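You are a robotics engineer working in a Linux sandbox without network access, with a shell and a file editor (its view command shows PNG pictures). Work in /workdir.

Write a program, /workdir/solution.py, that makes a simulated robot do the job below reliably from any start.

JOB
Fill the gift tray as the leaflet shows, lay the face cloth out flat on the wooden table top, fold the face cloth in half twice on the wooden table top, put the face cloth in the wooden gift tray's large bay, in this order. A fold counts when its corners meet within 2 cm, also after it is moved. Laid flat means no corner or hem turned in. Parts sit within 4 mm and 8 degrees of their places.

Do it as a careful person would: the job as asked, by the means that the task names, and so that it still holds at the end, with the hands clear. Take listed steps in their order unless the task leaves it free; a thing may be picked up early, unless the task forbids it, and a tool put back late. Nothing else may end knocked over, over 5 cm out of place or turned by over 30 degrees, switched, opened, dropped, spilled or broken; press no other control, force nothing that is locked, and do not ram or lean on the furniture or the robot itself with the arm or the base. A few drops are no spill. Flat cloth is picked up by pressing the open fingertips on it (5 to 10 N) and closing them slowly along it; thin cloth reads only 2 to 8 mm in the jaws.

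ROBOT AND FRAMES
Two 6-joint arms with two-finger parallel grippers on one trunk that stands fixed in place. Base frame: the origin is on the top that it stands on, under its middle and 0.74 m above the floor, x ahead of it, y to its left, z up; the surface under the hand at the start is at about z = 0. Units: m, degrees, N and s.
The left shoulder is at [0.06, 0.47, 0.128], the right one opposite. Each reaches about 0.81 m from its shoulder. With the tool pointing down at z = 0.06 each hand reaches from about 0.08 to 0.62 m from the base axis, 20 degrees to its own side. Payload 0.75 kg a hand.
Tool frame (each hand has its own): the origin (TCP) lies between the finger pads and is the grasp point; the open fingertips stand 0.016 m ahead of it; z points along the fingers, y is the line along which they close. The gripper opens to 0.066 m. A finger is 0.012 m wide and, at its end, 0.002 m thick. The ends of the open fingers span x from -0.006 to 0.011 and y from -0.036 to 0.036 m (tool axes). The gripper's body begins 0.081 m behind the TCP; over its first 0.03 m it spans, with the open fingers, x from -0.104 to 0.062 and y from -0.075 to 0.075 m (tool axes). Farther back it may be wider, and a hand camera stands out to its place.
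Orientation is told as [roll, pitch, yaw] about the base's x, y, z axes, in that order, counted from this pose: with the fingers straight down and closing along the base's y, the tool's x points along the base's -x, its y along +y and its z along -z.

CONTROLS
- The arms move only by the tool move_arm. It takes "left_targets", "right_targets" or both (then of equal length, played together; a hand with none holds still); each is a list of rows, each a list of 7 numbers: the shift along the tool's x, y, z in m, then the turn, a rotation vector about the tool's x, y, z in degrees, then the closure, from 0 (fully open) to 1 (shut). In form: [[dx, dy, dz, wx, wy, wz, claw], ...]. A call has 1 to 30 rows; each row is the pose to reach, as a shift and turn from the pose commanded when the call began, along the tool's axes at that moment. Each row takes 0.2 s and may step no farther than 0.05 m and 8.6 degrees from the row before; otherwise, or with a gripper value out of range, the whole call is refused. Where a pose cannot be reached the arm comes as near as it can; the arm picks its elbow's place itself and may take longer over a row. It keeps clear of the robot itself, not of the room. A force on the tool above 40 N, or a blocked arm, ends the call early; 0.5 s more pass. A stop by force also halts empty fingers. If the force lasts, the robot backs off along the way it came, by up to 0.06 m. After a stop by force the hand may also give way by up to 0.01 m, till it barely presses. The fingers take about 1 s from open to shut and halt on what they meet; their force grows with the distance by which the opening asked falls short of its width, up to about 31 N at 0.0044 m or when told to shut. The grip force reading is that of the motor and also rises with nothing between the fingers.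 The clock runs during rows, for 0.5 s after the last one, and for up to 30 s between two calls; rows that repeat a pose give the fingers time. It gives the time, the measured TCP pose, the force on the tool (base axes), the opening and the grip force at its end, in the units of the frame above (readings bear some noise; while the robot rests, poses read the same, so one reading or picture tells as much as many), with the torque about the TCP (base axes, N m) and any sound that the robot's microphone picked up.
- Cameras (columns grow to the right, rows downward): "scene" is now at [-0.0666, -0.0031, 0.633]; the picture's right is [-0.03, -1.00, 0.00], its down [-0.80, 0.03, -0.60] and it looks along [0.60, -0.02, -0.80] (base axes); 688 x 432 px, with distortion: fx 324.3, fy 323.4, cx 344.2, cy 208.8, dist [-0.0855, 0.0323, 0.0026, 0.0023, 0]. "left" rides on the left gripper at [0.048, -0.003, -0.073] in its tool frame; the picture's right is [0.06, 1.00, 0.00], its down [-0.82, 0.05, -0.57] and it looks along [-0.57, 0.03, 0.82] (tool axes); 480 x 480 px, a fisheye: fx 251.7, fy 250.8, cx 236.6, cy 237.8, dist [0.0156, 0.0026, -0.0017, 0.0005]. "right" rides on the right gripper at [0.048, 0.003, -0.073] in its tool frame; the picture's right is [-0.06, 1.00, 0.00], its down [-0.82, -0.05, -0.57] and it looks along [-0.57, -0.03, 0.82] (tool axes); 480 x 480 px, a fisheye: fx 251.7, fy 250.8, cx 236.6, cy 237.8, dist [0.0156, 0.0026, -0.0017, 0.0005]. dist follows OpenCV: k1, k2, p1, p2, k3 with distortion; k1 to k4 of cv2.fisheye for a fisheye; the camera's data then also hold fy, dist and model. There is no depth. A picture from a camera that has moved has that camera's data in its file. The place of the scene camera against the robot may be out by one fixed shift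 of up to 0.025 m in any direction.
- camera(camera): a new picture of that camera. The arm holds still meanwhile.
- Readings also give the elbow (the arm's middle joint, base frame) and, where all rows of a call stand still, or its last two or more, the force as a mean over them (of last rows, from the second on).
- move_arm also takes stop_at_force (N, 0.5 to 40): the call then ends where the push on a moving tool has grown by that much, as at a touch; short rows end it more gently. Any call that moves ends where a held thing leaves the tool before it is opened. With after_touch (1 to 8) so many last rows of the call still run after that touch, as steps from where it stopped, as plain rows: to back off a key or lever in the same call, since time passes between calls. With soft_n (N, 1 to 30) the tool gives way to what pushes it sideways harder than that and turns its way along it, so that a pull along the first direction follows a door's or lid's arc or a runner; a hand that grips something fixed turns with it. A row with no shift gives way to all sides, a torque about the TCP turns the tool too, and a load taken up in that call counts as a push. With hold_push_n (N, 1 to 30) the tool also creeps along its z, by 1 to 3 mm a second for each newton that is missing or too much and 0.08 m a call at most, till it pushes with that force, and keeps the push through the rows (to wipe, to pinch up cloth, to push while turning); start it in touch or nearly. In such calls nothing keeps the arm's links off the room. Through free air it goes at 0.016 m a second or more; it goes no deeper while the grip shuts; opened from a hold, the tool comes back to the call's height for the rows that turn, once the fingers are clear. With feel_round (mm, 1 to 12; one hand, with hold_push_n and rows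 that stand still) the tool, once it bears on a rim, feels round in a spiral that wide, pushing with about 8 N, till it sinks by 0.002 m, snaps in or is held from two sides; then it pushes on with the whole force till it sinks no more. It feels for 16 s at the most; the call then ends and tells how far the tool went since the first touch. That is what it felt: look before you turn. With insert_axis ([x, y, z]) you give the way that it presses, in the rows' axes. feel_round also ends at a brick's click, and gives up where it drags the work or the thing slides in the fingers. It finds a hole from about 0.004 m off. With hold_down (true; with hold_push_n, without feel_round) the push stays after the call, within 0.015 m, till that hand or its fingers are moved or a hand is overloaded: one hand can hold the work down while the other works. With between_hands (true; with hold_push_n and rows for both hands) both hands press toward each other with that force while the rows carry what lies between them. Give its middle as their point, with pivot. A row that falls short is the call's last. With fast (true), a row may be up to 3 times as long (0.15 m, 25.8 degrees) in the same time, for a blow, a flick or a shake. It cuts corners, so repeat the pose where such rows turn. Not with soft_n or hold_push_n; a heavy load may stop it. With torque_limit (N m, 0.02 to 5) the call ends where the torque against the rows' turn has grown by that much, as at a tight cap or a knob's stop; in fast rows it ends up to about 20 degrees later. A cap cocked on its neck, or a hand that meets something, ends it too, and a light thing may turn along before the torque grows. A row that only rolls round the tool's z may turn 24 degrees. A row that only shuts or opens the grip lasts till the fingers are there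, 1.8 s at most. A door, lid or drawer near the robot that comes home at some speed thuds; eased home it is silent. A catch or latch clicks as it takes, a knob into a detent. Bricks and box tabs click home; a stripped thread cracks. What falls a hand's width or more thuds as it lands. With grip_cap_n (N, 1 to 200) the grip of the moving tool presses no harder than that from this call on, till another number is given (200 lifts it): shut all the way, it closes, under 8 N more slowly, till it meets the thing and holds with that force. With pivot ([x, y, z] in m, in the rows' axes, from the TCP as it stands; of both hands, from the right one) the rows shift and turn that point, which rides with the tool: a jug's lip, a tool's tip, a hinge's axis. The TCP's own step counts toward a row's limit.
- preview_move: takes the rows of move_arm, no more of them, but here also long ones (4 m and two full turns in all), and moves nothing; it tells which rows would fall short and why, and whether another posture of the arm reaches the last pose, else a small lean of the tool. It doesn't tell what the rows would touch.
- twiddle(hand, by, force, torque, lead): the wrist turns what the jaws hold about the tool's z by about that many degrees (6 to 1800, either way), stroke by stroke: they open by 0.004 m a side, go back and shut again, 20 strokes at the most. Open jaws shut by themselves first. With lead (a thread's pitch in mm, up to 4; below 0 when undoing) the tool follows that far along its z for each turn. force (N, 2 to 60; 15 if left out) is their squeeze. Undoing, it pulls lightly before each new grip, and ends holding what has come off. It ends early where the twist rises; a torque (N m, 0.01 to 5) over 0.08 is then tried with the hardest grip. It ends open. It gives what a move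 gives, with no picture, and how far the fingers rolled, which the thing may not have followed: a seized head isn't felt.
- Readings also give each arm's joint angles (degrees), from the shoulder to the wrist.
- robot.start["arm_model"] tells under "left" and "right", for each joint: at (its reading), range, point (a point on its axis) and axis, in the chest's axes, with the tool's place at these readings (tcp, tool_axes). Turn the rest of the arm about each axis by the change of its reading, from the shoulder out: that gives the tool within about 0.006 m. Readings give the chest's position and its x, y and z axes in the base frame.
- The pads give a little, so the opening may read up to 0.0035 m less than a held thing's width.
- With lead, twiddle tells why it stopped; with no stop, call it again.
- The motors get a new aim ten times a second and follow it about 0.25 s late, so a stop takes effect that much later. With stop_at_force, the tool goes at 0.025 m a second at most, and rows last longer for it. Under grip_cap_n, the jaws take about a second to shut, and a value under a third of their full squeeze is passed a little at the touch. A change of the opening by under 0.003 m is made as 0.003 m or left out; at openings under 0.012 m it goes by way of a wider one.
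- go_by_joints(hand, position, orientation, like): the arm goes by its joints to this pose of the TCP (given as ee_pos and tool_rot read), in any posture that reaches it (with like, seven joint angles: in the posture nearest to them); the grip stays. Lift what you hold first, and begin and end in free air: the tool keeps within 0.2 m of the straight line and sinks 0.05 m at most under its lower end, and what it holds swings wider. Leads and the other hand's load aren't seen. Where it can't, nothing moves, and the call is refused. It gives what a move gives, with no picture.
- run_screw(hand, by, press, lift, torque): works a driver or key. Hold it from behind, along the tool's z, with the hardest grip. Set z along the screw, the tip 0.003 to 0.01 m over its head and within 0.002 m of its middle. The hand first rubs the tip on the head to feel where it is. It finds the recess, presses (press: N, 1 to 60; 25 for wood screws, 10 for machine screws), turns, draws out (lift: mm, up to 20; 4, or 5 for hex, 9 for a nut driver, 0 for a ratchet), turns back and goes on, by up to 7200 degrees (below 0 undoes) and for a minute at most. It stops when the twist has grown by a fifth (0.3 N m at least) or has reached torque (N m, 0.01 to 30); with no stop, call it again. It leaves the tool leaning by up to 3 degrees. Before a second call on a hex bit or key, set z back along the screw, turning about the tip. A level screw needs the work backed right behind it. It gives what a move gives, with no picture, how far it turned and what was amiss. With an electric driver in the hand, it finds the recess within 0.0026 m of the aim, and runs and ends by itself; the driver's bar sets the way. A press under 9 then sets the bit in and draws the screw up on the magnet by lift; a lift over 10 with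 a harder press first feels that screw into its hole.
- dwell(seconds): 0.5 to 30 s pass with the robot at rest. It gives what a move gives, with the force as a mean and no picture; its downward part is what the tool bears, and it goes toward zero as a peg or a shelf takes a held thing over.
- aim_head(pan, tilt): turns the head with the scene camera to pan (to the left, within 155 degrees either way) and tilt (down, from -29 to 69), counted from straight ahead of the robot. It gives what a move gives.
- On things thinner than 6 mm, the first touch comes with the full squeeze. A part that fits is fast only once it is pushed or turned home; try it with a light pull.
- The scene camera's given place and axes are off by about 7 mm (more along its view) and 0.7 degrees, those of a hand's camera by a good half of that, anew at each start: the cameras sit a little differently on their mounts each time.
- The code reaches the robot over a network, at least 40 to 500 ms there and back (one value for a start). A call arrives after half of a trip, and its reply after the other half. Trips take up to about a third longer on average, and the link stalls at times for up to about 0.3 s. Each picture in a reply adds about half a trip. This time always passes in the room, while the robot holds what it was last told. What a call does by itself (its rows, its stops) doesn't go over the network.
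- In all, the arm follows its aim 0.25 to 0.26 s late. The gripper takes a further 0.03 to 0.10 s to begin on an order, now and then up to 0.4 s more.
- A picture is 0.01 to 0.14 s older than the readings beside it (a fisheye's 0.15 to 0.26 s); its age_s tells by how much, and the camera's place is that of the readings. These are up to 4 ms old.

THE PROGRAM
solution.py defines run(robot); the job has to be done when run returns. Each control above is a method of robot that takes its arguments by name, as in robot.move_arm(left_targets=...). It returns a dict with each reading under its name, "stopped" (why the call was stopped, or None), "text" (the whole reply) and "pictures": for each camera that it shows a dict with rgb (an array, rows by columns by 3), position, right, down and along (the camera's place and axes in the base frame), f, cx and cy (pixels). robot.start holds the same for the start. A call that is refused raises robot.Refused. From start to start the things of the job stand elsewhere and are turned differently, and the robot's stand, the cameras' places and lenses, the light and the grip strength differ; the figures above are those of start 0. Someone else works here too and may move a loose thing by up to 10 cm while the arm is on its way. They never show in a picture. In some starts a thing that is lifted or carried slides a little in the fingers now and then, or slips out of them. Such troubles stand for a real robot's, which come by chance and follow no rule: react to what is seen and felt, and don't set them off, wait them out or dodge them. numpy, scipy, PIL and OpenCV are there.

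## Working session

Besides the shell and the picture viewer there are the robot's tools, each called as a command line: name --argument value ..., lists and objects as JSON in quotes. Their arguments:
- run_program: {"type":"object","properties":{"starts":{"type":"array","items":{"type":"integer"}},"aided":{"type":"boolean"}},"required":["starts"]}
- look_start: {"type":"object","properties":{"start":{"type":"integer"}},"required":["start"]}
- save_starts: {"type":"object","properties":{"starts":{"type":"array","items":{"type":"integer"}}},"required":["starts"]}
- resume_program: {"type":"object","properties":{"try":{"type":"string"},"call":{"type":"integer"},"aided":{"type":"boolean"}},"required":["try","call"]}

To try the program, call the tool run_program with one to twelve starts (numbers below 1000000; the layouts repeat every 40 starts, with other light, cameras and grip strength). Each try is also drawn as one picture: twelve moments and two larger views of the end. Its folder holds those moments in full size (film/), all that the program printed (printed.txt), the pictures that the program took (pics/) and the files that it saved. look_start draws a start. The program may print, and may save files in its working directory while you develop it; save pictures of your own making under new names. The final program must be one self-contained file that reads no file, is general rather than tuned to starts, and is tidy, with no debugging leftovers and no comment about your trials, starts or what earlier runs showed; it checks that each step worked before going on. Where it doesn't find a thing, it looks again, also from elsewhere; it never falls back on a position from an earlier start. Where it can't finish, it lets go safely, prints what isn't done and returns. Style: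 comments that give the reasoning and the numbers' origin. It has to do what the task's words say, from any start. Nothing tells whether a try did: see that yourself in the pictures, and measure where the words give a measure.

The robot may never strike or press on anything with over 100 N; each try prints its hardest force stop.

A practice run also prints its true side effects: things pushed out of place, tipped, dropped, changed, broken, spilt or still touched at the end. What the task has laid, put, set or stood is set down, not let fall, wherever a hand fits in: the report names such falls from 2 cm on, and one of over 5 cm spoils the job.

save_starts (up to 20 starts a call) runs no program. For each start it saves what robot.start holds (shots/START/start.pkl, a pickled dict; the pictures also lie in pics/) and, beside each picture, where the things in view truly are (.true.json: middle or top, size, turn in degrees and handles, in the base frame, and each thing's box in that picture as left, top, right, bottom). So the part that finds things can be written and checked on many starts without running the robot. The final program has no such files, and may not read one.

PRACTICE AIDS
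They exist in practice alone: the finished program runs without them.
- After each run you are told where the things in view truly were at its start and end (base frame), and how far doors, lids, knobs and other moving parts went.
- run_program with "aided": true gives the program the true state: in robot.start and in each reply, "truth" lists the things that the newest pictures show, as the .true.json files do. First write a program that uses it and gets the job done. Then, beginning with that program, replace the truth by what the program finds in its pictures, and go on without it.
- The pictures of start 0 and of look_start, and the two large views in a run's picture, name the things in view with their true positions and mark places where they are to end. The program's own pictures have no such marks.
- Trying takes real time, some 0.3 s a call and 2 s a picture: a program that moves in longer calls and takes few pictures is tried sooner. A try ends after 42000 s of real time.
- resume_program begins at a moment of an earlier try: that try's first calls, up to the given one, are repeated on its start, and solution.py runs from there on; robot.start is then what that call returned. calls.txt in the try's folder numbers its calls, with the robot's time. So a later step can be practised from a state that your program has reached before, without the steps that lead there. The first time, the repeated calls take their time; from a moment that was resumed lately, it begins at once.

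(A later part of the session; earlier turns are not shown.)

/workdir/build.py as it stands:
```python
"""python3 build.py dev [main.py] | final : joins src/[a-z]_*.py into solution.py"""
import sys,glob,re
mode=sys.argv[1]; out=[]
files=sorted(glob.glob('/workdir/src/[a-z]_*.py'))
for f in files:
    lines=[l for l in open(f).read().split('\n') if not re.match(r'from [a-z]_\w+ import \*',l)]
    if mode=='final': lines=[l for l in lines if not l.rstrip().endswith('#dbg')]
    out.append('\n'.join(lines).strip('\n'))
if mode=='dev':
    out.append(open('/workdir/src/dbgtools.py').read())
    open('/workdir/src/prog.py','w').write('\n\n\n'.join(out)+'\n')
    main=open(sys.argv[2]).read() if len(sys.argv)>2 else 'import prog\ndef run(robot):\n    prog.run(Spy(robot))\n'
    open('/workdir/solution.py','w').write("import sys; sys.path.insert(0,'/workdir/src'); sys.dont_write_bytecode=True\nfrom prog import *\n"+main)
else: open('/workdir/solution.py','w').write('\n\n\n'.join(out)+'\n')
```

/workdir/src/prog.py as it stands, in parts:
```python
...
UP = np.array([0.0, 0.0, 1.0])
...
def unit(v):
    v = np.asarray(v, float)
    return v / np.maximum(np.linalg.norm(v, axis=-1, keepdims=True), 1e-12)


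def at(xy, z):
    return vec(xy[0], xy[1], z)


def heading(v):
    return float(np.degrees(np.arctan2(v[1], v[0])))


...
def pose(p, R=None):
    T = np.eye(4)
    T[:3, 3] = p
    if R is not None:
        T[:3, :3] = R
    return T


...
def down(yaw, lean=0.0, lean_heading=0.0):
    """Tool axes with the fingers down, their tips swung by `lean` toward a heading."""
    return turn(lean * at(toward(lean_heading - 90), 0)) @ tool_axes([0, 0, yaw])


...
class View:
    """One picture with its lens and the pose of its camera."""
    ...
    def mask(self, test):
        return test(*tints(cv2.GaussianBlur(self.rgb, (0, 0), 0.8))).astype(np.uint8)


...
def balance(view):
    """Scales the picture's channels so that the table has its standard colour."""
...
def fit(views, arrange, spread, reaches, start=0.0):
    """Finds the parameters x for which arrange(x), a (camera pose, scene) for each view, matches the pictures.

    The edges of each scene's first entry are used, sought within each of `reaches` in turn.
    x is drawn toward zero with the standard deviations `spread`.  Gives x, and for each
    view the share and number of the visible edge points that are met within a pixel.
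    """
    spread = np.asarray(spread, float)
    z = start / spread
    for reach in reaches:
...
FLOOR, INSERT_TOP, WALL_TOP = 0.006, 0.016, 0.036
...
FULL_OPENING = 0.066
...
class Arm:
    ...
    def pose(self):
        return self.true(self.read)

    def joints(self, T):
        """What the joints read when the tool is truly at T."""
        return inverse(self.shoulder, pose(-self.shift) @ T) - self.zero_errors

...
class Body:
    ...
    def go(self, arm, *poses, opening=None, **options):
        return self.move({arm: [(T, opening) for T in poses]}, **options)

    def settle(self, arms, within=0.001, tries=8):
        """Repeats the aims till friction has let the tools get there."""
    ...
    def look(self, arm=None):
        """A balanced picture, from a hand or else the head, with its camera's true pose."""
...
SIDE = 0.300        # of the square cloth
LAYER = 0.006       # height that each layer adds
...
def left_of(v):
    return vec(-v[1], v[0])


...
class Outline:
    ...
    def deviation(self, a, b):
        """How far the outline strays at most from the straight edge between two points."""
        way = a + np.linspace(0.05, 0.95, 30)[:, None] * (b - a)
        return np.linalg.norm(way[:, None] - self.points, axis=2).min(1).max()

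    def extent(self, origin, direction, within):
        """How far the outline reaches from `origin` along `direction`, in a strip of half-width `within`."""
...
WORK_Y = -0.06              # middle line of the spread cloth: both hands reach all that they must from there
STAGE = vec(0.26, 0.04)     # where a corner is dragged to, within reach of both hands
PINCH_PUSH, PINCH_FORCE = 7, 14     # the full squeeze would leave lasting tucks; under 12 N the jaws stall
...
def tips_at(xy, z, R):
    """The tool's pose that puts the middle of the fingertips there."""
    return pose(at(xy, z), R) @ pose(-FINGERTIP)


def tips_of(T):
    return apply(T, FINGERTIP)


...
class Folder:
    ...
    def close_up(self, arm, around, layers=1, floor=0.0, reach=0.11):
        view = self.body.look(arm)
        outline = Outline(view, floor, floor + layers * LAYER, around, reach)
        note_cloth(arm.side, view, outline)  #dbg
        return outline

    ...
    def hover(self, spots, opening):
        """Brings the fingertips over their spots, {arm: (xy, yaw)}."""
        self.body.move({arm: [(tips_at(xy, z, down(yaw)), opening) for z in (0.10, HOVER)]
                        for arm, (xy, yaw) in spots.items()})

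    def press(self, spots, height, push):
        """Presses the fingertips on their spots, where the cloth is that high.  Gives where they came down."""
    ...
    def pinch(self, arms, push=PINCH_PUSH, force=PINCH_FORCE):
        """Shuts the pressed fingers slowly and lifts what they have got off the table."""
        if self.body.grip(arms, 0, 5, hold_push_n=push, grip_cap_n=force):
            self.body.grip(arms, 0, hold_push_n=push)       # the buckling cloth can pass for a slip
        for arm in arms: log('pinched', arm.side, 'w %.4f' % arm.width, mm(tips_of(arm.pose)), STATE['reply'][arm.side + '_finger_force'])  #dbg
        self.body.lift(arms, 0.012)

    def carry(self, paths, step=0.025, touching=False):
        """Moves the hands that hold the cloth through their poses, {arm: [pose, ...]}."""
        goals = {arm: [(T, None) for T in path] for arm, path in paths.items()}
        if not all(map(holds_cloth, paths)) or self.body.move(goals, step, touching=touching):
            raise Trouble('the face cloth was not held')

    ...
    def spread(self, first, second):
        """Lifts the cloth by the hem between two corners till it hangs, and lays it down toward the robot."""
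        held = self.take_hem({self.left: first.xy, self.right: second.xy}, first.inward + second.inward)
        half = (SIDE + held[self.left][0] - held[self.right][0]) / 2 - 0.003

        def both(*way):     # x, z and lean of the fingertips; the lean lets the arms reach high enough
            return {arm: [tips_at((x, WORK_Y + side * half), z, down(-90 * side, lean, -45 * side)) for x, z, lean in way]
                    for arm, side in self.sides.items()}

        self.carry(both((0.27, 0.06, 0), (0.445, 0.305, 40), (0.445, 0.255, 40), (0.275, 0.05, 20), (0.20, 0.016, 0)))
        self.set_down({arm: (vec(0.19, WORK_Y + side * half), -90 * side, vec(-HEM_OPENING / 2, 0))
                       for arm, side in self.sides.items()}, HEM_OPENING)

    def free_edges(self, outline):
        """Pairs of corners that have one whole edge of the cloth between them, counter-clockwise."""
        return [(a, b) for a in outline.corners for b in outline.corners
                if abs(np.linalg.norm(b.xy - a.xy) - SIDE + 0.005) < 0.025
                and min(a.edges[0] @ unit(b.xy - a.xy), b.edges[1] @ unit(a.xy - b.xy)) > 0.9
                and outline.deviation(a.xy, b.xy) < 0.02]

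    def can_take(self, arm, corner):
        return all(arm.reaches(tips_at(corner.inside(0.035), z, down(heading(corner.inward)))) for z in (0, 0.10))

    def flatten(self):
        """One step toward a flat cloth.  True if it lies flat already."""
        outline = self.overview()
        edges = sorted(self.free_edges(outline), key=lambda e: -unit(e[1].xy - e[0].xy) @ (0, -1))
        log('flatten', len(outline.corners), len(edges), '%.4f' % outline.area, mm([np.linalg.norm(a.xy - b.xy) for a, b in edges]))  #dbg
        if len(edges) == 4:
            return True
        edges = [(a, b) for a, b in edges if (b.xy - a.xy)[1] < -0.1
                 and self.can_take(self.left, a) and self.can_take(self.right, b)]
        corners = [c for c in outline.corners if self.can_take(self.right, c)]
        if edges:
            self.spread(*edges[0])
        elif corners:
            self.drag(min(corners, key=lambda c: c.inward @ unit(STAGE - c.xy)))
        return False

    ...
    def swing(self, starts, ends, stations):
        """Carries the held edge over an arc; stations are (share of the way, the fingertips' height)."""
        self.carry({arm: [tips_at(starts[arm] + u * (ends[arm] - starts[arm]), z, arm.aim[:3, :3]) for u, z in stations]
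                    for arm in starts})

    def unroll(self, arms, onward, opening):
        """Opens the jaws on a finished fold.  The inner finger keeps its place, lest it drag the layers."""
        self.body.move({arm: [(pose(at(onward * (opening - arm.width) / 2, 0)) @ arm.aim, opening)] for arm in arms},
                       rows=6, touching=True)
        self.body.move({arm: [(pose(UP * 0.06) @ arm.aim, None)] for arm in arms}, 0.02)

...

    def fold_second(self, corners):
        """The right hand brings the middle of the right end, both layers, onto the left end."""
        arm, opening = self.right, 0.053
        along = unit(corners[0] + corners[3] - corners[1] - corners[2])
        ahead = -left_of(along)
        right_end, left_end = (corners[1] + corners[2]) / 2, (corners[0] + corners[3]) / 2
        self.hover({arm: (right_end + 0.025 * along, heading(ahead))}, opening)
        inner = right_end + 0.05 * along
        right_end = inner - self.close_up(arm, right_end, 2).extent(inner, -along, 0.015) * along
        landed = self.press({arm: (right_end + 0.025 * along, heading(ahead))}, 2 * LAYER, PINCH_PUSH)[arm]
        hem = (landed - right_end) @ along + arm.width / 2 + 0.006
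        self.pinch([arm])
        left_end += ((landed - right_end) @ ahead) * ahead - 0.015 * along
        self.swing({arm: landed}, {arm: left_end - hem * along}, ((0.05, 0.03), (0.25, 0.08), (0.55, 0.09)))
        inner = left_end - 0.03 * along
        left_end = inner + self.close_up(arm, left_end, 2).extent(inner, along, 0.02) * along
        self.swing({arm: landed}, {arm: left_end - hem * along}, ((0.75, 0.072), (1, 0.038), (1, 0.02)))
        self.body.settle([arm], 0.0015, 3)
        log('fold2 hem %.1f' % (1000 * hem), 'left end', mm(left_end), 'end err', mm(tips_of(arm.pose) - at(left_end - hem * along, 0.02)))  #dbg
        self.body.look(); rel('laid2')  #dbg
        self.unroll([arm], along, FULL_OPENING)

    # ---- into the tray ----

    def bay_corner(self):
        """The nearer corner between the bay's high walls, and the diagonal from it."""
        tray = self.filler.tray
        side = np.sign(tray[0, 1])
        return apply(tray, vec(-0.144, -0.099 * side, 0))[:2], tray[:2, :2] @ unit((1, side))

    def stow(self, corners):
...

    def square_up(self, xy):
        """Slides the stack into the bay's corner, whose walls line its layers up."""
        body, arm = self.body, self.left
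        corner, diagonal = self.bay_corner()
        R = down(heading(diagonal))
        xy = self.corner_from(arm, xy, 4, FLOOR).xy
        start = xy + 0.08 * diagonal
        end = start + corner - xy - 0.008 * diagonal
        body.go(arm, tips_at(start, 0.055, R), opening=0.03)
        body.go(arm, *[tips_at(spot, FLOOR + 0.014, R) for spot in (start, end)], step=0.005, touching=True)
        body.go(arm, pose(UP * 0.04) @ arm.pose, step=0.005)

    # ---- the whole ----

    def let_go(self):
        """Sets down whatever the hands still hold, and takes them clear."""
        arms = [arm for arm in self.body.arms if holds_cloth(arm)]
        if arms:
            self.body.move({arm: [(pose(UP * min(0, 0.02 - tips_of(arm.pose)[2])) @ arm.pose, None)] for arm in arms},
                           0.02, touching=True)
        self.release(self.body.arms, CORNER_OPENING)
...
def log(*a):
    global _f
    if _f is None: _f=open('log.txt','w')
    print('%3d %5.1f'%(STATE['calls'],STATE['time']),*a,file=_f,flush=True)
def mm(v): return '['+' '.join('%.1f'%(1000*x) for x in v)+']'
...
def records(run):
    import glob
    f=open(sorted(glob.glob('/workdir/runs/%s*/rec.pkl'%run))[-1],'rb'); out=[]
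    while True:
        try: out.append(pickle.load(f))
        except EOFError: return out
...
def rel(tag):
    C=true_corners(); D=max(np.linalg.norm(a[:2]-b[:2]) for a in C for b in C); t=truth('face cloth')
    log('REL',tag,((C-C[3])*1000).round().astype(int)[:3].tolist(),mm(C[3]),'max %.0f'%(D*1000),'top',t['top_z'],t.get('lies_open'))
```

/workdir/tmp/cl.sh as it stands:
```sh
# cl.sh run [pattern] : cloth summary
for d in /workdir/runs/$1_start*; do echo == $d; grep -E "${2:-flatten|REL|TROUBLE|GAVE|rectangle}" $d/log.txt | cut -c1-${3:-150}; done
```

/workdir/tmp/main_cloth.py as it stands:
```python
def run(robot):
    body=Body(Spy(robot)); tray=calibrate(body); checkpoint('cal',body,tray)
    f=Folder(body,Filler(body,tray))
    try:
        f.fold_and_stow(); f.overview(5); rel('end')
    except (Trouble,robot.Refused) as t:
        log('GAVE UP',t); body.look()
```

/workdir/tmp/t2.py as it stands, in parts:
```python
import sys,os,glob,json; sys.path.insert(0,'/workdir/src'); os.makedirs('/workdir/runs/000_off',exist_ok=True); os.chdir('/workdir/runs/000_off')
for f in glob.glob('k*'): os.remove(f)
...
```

View /workdir/tmp/m.png

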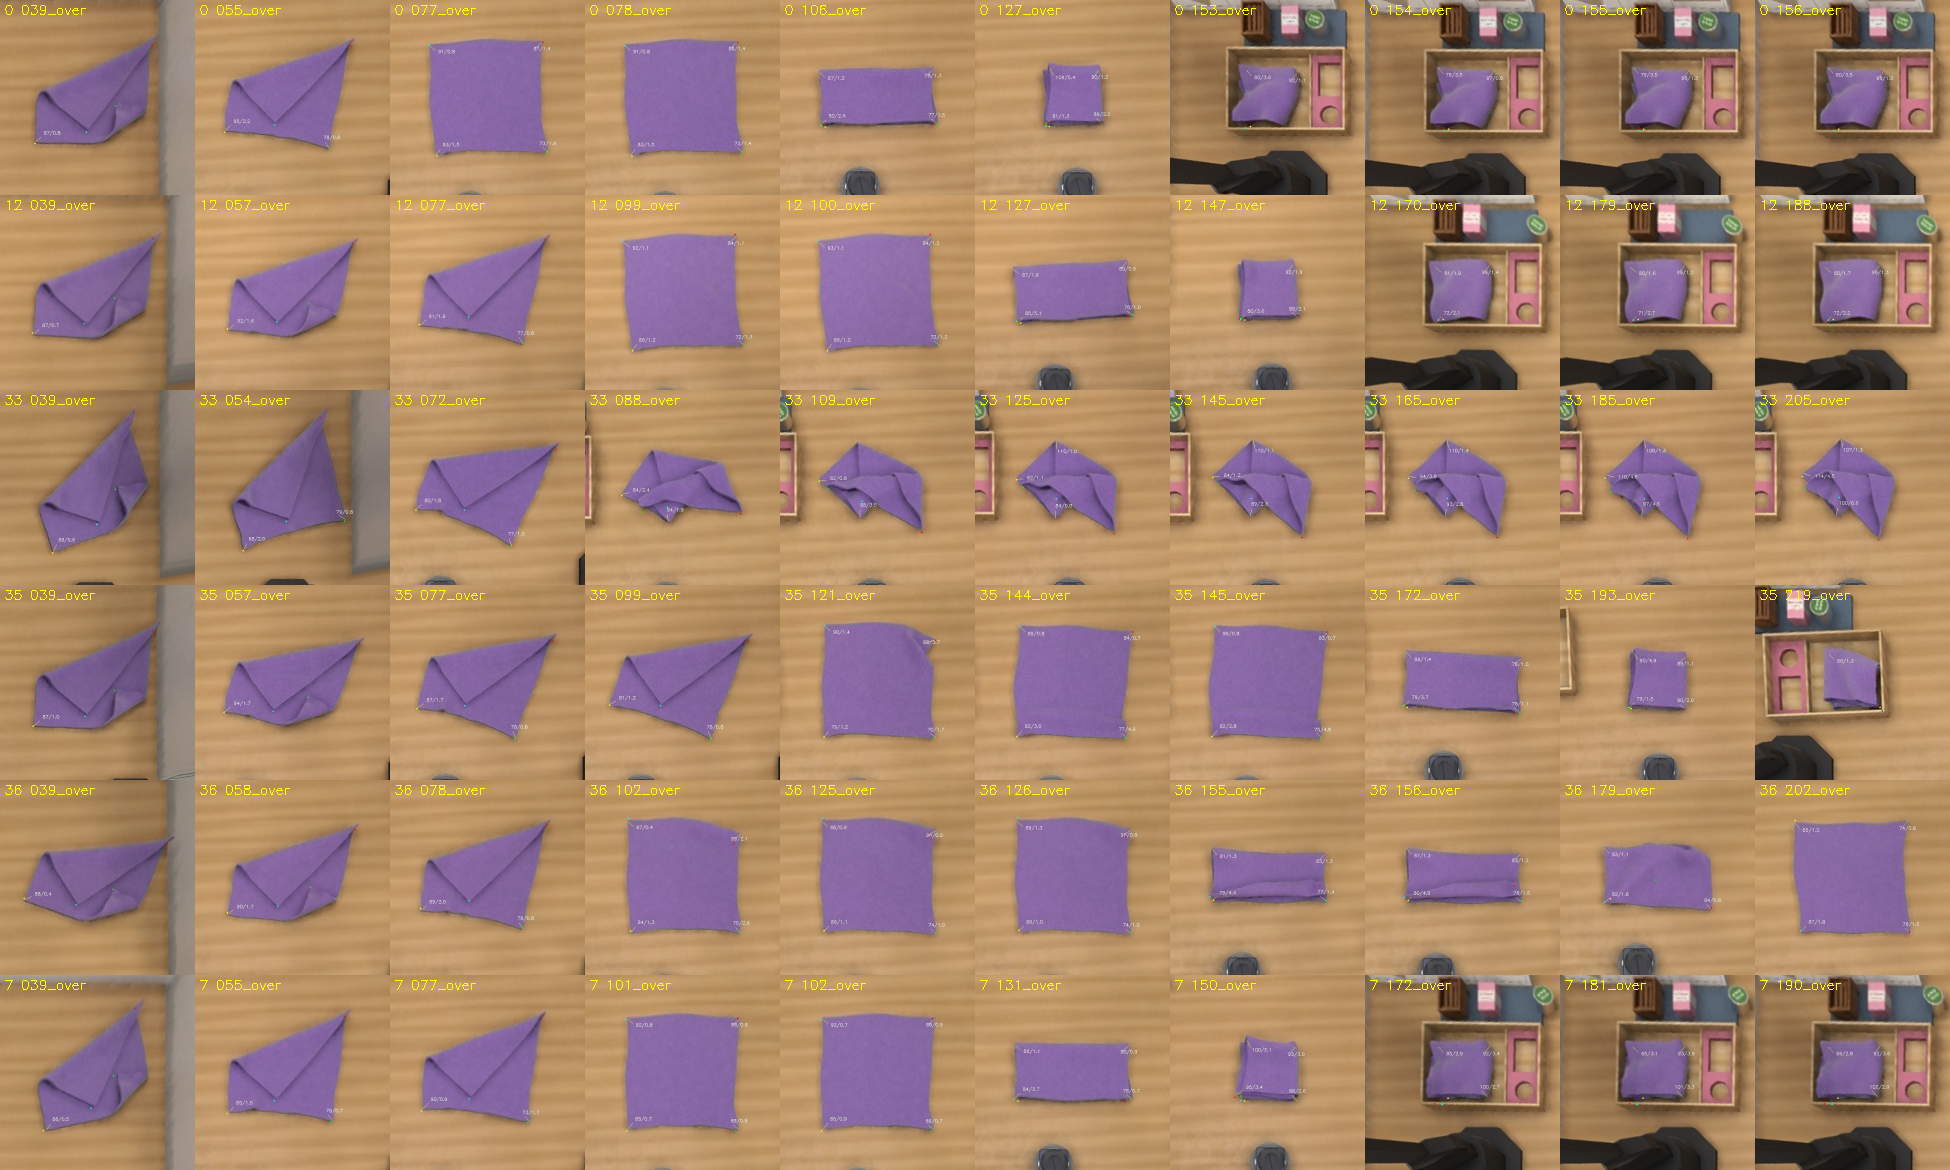

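```bash
cd /workdir; sh tmp/cl.sh 037 'REL (laid|hang)|fold1 held|fold2 hem|pinched [lr]|left the' 120 | cut -c1-135 | head -120; cat > tmp/pp.py <<'E'
import sys,glob,cv2,numpy as np,os
sys.path.insert(0,'/workdir/src')
from prog import *
# pp.py cols H run:call[,call] ... : raw pictures by call number
cols,H=int(sys.argv[1]),int(sys.argv[2]); ims=[]
for spec in sys.argv[3:]:
    run,calls=spec.split(':'); R=records(run+'/../'+run if False else run) if False else None
    f=open('/workdir/runs/%s/rec.pkl'%run,'rb'); R=[]
    while True:
        try: R.append(pickle.load(f))
        except EOFError: break
    for c in calls.split(','):
        c=int(c); c=min((i for i in range(1,len(R)) if R[i][0]=='camera'),key=lambda i:abs(i-c))
        (name,p),=[(n,p) for n,p in R[c][2]['pictures'].items() if n==R[c][1]['camera']]
        im=np.asarray(p['rgb'],np.uint8)[:,:,::-1].copy(); v=View(p)
        if name=='scene':
            m=cv2.morphologyEx(balance(v).mask(is_purple),cv2.MORPH_OPEN,np.ones((3,3))); ys,xs=np.nonzero(m); x,y=int(np.median(xs)),int(np.median(ys)); r=110
            im=cv2.copyMakeBorder(im,r,r,r,r,0)[y:y+2*r,x:x+2*r]
        else: im=cv2.rotate(im,cv2.ROTATE_180)[::-1,::-1].copy()
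        im=cv2.resize(im,(H,H),interpolation=cv2.INTER_CUBIC); cv2.putText(im,'%s %d %s'%(run[-7:].split('t')[-1],c,name),(4,16),0,.55,(0,255,255),2); ims.append(im)
while len(ims)%cols: ims.append(np.zeros_like(ims[0]))
cv2.imwrite('/workdir/tmp/m.png',np.vstack([np.hstack(ims[i:i+cols]) for i in range(0,len(ims),cols)]))
E
python3 tmp/pp.py 4 420 037_start0:130,146,153 037_start12:163 037_start7:150,153,165 037_start35:212 037_start36:125,130 037_start35:121 037_start33:72
```

```text
== /workdir/runs/037_start0
 46  66.8 pinched right w 0.0038 [384.1 -244.7 5.7] 27.5
 66  99.0 pinched left w 0.0045 [253.4 38.7 2.8] 10.9
 66  99.0 pinched right w 0.0048 [210.1 -191.5 5.0] 10.5
 90 138.4 pinched left w 0.0058 [434.4 76.2 3.4] 10.6
 90 138.4 pinched right w 0.0115 [442.7 -169.8 5.5] 8.0
 99 148.8 fold1 held [-23.6 31.6] end err [-0.1 -0.4 -0.8]
 99 148.8 fold1 held [24.2 31.1] end err [0.3 0.5 0.3]
100 148.8 REL laid1 [[4, -298, 0], [39, -284, 22], [37, 10, 11]] [167.0 90.0 3.0] max 310 top 0.027 0.51
113 170.5 pinched right w 0.0096 [246.7 -162.2 7.1] 13.9
121 180.1 fold2 hem 59.0 left end [244.4 85.5] end err [-0.9 0.1 -0.6]
122 180.1 REL laid2 [[4, -77, 23], [8, -66, 37], [1, 10, 13]] [168.0 75.0 3.0] max 87 top 0.044 0.26
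137 205.6 pinched left w 0.0138 [195.3 59.0 4.1] 13.5
141 214.1 REL hang [[-6, -7, 29], [2, 2, 19], [-6, 0, 18]] [351.0 464.0 273.0] max 12 top 0.31 0.15
== /workdir/runs/037_start12
 48  75.6 pinched right w 0.0046 [383.7 -220.6 5.5] 14.1
 68 108.4 pinched right w 0.0048 [261.1 40.6 5.0] 11.9
 89 141.5 pinched left w 0.0066 [251.7 42.8 2.9] 11.1
 89 141.5 pinched right w 0.0051 [203.8 -182.1 5.7] 10.7
112 182.4 pinched left w 0.0053 [430.1 83.6 3.7] 11.5
112 182.4 pinched right w 0.0050 [442.5 -162.4 5.0] 10.7
120 192.5 fold1 held [-22.9 32.8] end err [0.3 -0.4 -0.3]
120 192.5 fold1 held [24.3 30.8] end err [-0.4 0.3 -0.3]
121 192.5 REL laid1 [[21, -299, 0], [58, -283, 11], [40, 11, 11]] [165.0 91.0 3.0] max 311 top 0.025 0.51
134 216.5 pinched right w 0.0093 [251.4 -162.2 7.2] 14.4
141 225.4 fold2 hem 58.5 left end [239.1 85.8] end err [-1.0 0.7 -0.2]
142 225.4 REL laid2 [[10, -79, 24], [10, -66, 34], [4, 11, 13]] [166.0 74.0 3.0] max 90 top 0.044 0.26
154 248.8 pinched left w 0.0154 [188.3 60.2 4.9] 11.0
158 257.6 REL hang [[-13, -2, 10], [-2, 9, 16], [-2, 8, 8]] [357.0 443.0 263.0] max 16 top 0.3 0.16
== /workdir/runs/037_start33
 46  71.2 pinched right w 0.0000 [280.2 -377.7 6.0] 16.1
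 47  72.6    r rejoin aim [282.8 -379.1 34.0] err [-0.9 0.1 -0.8](-0.3 -0.1 -0.0) w 0.0000 stopped (right hand): the hel
 63  94.2 pinched right w 0.0047 [274.1 -372.3 5.3] 29.7
 79 124.3 pinched right w 0.0043 [172.9 -173.7 5.2] 29.0
 99 156.6 pinched right w 0.0040 [253.8 5.3 9.0] 15.3
116 184.7 pinched right w 0.0059 [254.1 32.0 8.2] 12.8
136 216.3 pinched right w 0.0071 [250.2 41.7 7.9] 17.1
156 245.9 pinched right w 0.0053 [260.3 42.5 8.0] 15.7
176 276.1 pinched right w 0.0050 [257.5 37.4 8.0] 15.5
196 306.5 pinched right w 0.0105 [255.4 42.3 8.6] 13.6
216 343.0 pinched right w 0.0071 [259.5 38.2 10.3] 10.3
236 374.8 pinched right w 0.0084 [258.4 47.0 9.2] 12.7
255 404.9 pinched right w 0.0071 [257.5 37.5 9.3] 13.6
== /workdir/runs/037_start35
 48  69.5 pinched right w 0.0048 [333.5 -243.2 4.1] 14.2
 68 100.6 pinched right w 0.0048 [262.6 43.7 4.4] 15.5
 90 135.7 pinched left w 0.0042 [253.1 44.2 3.2] 10.4
 90 135.7 pinched right w 0.0003 [172.4 -164.1 9.1] 0.1
109 163.2 pinched left w 0.0057 [250.8 55.0 3.5] 11.3
109 163.2 pinched right w 0.0051 [174.7 -169.1 4.7] 11.3
132 201.0 pinched left w 0.0033 [183.6 56.3 3.3] 14.3
132 201.0 pinched right w 0.0057 [181.1 -181.6 4.2] 11.0
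157 244.5 pinched left w 0.0051 [437.9 54.5 3.7] 10.7
157 244.5 pinched right w 0.0048 [427.3 -190.4 3.7] 11.0
165 253.3 fold1 held [-23.6 32.6] end err [-1.0 -0.0 -0.9]
165 253.3 fold1 held [24.3 31.3] end err [-0.1 0.8 -0.7]
166 253.3 REL laid1 [[-12, -301, 0], [27, -287, 11], [40, 6, 10]] [172.0 96.0 3.0] max 311 top 0.025 0.5
179 275.5 pinched right w 0.0078 [231.4 -166.6 6.2] 14.3
187 284.5 fold2 hem 57.5 left end [247.7 81.2] end err [-1.2 0.9 -0.8]
188 284.5 REL laid2 [[-2, -80, 24], [-3, -65, 35], [4, 9, 13]] [173.0 78.0 3.0] max 89 top 0.044 0.26
203 308.4 pinched left w 0.0153 [195.5 55.7 9.8] 11.6
207 317.8 REL hang [[10, 0, 28], [6, 4, 26], [-7, 11, 16]] [344.0 368.0 269.0] max 20 top 0.309 0.15
== /workdir/runs/037_start36
 49  77.8 pinched right w 0.0047 [408.9 -194.9 5.4] 14.8
 69 111.2 pinched right w 0.0047 [258.2 43.1 5.0] 16.7
 91 149.0 pinched left w 0.0053 [251.2 33.1 3.4] 8.4
 91 149.0 pinched right w 0.0053 [207.9 -180.8 4.6] 10.4
113 193.7 pinched left w 0.0052 [178.9 66.2 2.3] 10.5
113 193.7 pinched right w 0.0066 [177.7 -174.1 4.8] 12.7
138 236.6 pinched left w 0.0055 [442.7 64.2 3.3] 12.2
138 236.6 pinched right w 0.0103 [423.4 -171.8 6.5] 7.5
148 249.2 fold1 held [-23.0 33.4] end err [0.7 0.3 -1.5]
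148 249.2 fold1 held [24.7 32.1] end err [-0.5 0.7 0.1]
149 249.2 REL laid1 [[-9, -300, 0], [24, -278, 7], [36, 10, 10]] [192.0 79.0 3.0] max 313 top 0.03 0.45
167 279.0 pinched left w 0.0124 [209.3 56.7 4.8] 8.2
167 279.0 pinched right w 0.0062 [204.0 -199.8 9.7] 15.9
191 323.0 pinched left w 0.0034 [174.7 58.5 5.1] 11.3
191 323.0 pinched right w 0.0049 [160.2 -174.3 4.3] 11.8
214 364.6 pinched left w 0.0047 [442.8 69.3 3.6] 11.9
214 364.6 pinched right w 0.0070 [442.5 -169.7 4.9] 14.8
224 376.8 fold1 held [-25.4 30.1] end err [0.2 -1.1 0.1]
224 376.8 fold1 held [23.4 32.9] end err [-1.3 1.5 0.3]
225 376.8 REL laid1 [[-12, -278, 21], [-39, -298, -10], [-48, -2, -9]] [224.0 90.0 13.0] max 301 top 0.034 0.49
238 400.1 pinched right w 0.0074 [237.4 -172.8 6.9] 13.5
246 410.2 fold2 hem 57.9 left end [238.7 88.1] end err [-2.0 0.9 0.4]
247 410.2 REL laid2 [[6, -12, 24], [34, -94, 6], [0, -17, -18]] [172.0 84.0 21.0] max 100 top 0.063 0.25
== /workdir/runs/037_start7
 46  71.5 pinched right w 0.0049 [378.4 -251.2 5.4] 12.5
 68 109.0 pinched left w 0.0004 [241.3 23.1 4.0] 1.2
 68 109.0 pinched right w 0.0097 [226.7 -197.3 5.1] 8.1
 89 140.7 pinched left w 0.0047 [248.4 30.2 3.1] 11.5
 89 140.7 pinched right w 0.0046 [214.1 -200.7 5.0] 11.6
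114 180.7 pinched left w 0.0057 [443.0 63.0 3.4] 11.0
114 180.7 pinched right w 0.0032 [444.5 -180.9 4.6] 25.8
124 192.2 fold1 held [-23.9 32.4] end err [-0.4 -0.5 -1.2]
124 192.2 fold1 held [24.3 31.6] end err [0.3 1.9 -0.0]
125 192.2 REL laid1 [[7, -301, 0], [39, -284, 17], [38, 7, 10]] [175.0 92.0 3.0] max 310 top 0.029 0.48
138 214.3 pinched right w 0.0103 [248.8 -170.0 7.8] 12.6
144 222.3 fold2 hem 58.3 left end [251.1 70.8] end err [0.6 0.8 1.0]
145 222.3 REL laid2 [[12, -76, 24], [8, -73, 40], [3, 8, 13]] [172.0 67.0 3.0] max 84 top 0.049 0.25
157 245.5 pinched left w 0.0114 [203.0 59.6 9.8] 12.6
160 253.2 REL hang [[-14, -10, 42], [-19, 3, 29], [-17, -2, 17]] [368.0 467.0 242.0] max 19 top 0.296 0.16
```

View /workdir/tmp/m.png

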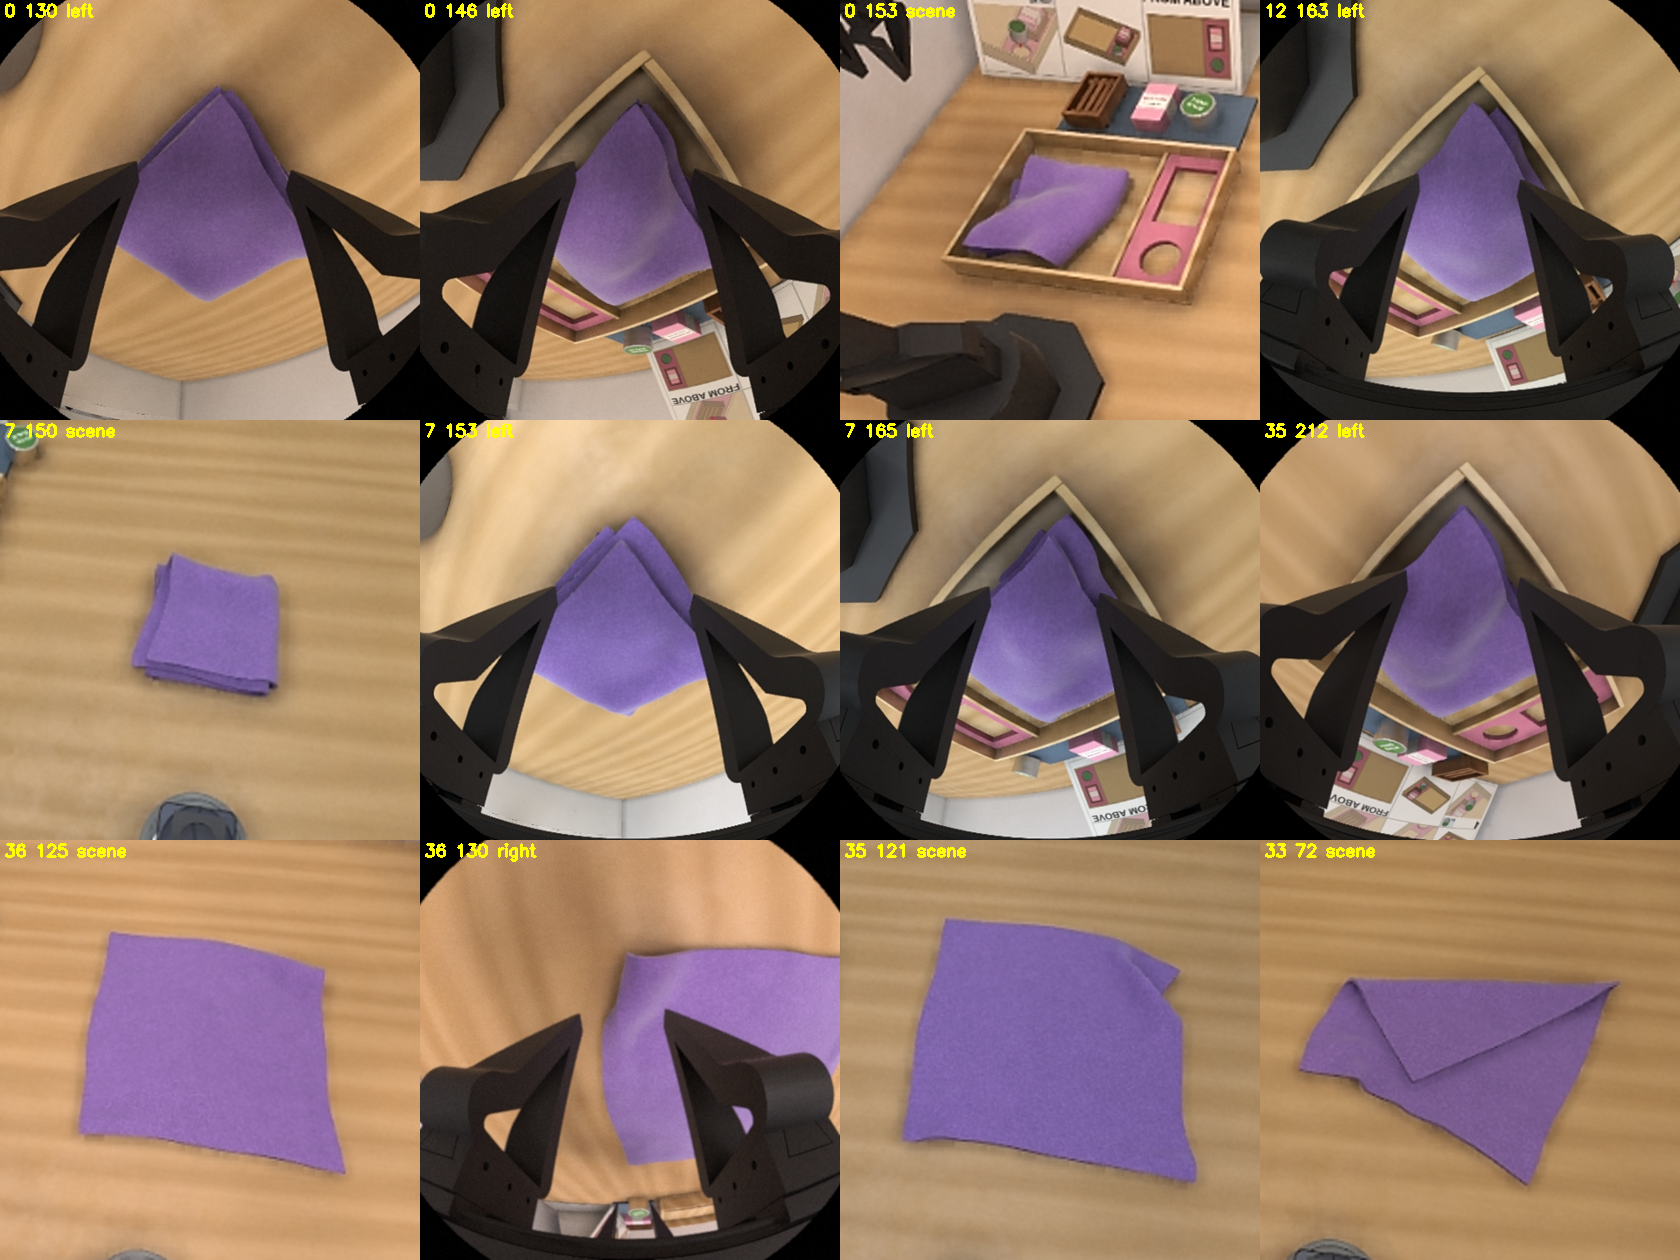

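```bash
cd /workdir
python3 - <<'E'
p='src/h_cloth.py'; s=open(p).read()
s=s.replace('''        self.carry(both((0.27, 0.06, 0), (0.445, 0.305, 40), (0.445, 0.255, 40), (0.275, 0.05, 20), (0.20, 0.016, 0)))
''','''        self.carry(both((0.27, 0.06, 0), (0.40, 0.315, 40), (0.49, 0.315, 45)))
        self.body.look(); rel('hung')  #dbg
        self.carry(both((0.48, 0.275, 45), (0.40, 0.24, 40)))
        self.body.look(); rel('trail')  #dbg
        self.carry(both((0.27, 0.07, 20), (0.20, 0.016, 0)))
''')
s=s.replace("if abs(np.linalg.norm(b.xy - a.xy) - SIDE + 0.005) < 0.025","if 0.8 < np.linalg.norm(b.xy - a.xy) / SIDE < 1.08")
s=s.replace("and outline.deviation(a.xy, b.xy) < 0.02]","and outline.deviation(a.xy, b.xy) < 0.03]")
s=s.replace('''        if len(edges) == 4:
            return True
''','''        lengths = [np.linalg.norm(a.xy - b.xy) for a, b in edges]
        if len(edges) == 4 and min(lengths) > 0.955 * max(lengths):     # a tucked corner shortens an edge by 7 % or more
            return True
''')
s=s.replace('''        corners = [c for c in outline.corners if self.can_take(self.right, c)]
''','''        corners = [c for c in outline.corners if self.can_take(self.right, c) and c.inward @ (STAGE - c.xy) < 0.08]
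''')
s=s.replace("key=lambda c: c.inward @ unit(STAGE - c.xy)))","key=lambda c: c.inward @ (STAGE - c.xy)))")
a=s.index("    def fold_second(self, corners):"); b=s.index("    # ---- into the tray ----")
s=s[:a]+'''    def fold_second(self, corners):
        """The right hand brings the middle of the right end, both layers, onto the left end."""
        arm, opening, middle = self.right, 0.053, 0.072
        along = unit(corners[0] - corners[1])
        ahead = -left_of(along)

        def end_seen(corner, outward):
            """The point of an end that lies `middle` ahead of its open corner."""
            outline = self.close_up(arm, corner + middle * ahead, 2, reach=0.13)
            inner = corner + 0.022 * (ahead - outward)
            inner += (middle - outline.extent(inner, -ahead, 0.012)) * ahead - 0.015 * outward
            log('  end', mm(inner + outline.extent(inner, outward, 0.015) * outward))  #dbg
            return inner + outline.extent(inner, outward, 0.015) * outward

        self.hover({arm: (corners[1] + middle * ahead + 0.025 * along, heading(ahead))}, opening)
        right_end = end_seen(corners[1], -along)
        landed = self.press({arm: (right_end + 0.025 * along, heading(ahead))}, 2 * LAYER, PINCH_PUSH)[arm]
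        held = landed - right_end + (arm.width / 2 + 0.008) * along
        held -= 2 * (held @ along) * along      # mirrored by the fold
        self.pinch([arm])
        left_corner = corners[0] - 0.01 * along      # the pinch draws the cloth along
        self.swing({arm: landed}, {arm: left_corner + middle * ahead + held}, ((0.05, 0.03), (0.25, 0.08), (0.55, 0.09)))
        end = end_seen(left_corner, along) + held
        self.swing({arm: landed}, {arm: end}, ((0.75, 0.072), (1, 0.038), (1, 0.02)))
        self.body.settle([arm], 0.0015, 3)
        log('fold2 held', mm(held), 'end', mm(end), 'end err', mm(tips_of(arm.pose) - at(end, 0.02)))  #dbg
        self.body.look(); rel('laid2')  #dbg
        self.unroll([arm], along, FULL_OPENING)

'''+s[b:]
a=s.index("    def square_up(self, xy):"); b=s.index("    # ---- the whole ----")
s=s[:a]+'''    def square_up(self, xy):
        """Slides the stack into the bay's corner, whose walls line its layers up."""
        body, arm = self.body, self.left
        corner, diagonal = self.bay_corner()
        R = down(heading(diagonal))
        if variant() % 2:
            start, end, z, opening = corner + 0.10 * diagonal, corner + 0.068 * diagonal, FLOOR + 0.014, 0.03
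        else:
            start, end, z, opening = corner + 0.215 * diagonal, corner + 0.168 * diagonal, FLOOR + 0.004, FULL_OPENING
        body.go(arm, tips_at(start, 0.06, R), opening=opening)
        body.settle([arm], 0.002, 3)
        body.go(arm, *[tips_at(spot, z, R) for spot in (start, end)], step=0.005, touching=True)
        body.look(); rel('pushed%d' % (variant() % 2))  #dbg
        body.go(arm, pose(UP * 0.04) @ arm.pose, step=0.005)

'''+s[b:]
open(p,'w').write(s)
open('src/dbgtools.py','a').write('''def variant():
    import os
    return int(os.getcwd().split('start')[-1].split('/')[0]) if 'start' in os.getcwd() else 0
''')
E
python3 build.py dev tmp/main_cloth.py; head -c 300 runs/037_start0/printed.txt; ls runs/037_start0 | head -3; python3 - <<'E'
import sys; sys.path.insert(0,'/workdir/src')
from prog import *
r=pickle.load(open('/workdir/shots/0/start.pkl','rb'))
for side,s in (('left',1),('right',-1)):
    a=Arm(side,r)
    for x,z,l in ((0.40,0.315,40),(0.49,0.315,45),(0.48,0.275,45),(0.40,0.24,40)):
        print(side,a.joints(tips_at((x,WORK_Y+s*0.12),z,down(-90*s,l,-45*s))).round())
E
```

```text
calls.txt
cp_cal.pkl
cp_step0.pkl
left [-52.   9.  69.   5.  63.  37.]
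left [-43.  19.  57.  -1.  60.  47.]
left [-44.  15.  69.  -1.  50.  46.]
left [-52.   7.  85.   6.  48.  35.]
right [ 39.  -9.  89.   5.  59. -52.]
right [ 30.   3.  79.  13.  55. -63.]
right [ 31.   0.  89.  14.  47. -65.]
right [ 39.  -9. 104.   6.  45. -54.]
```

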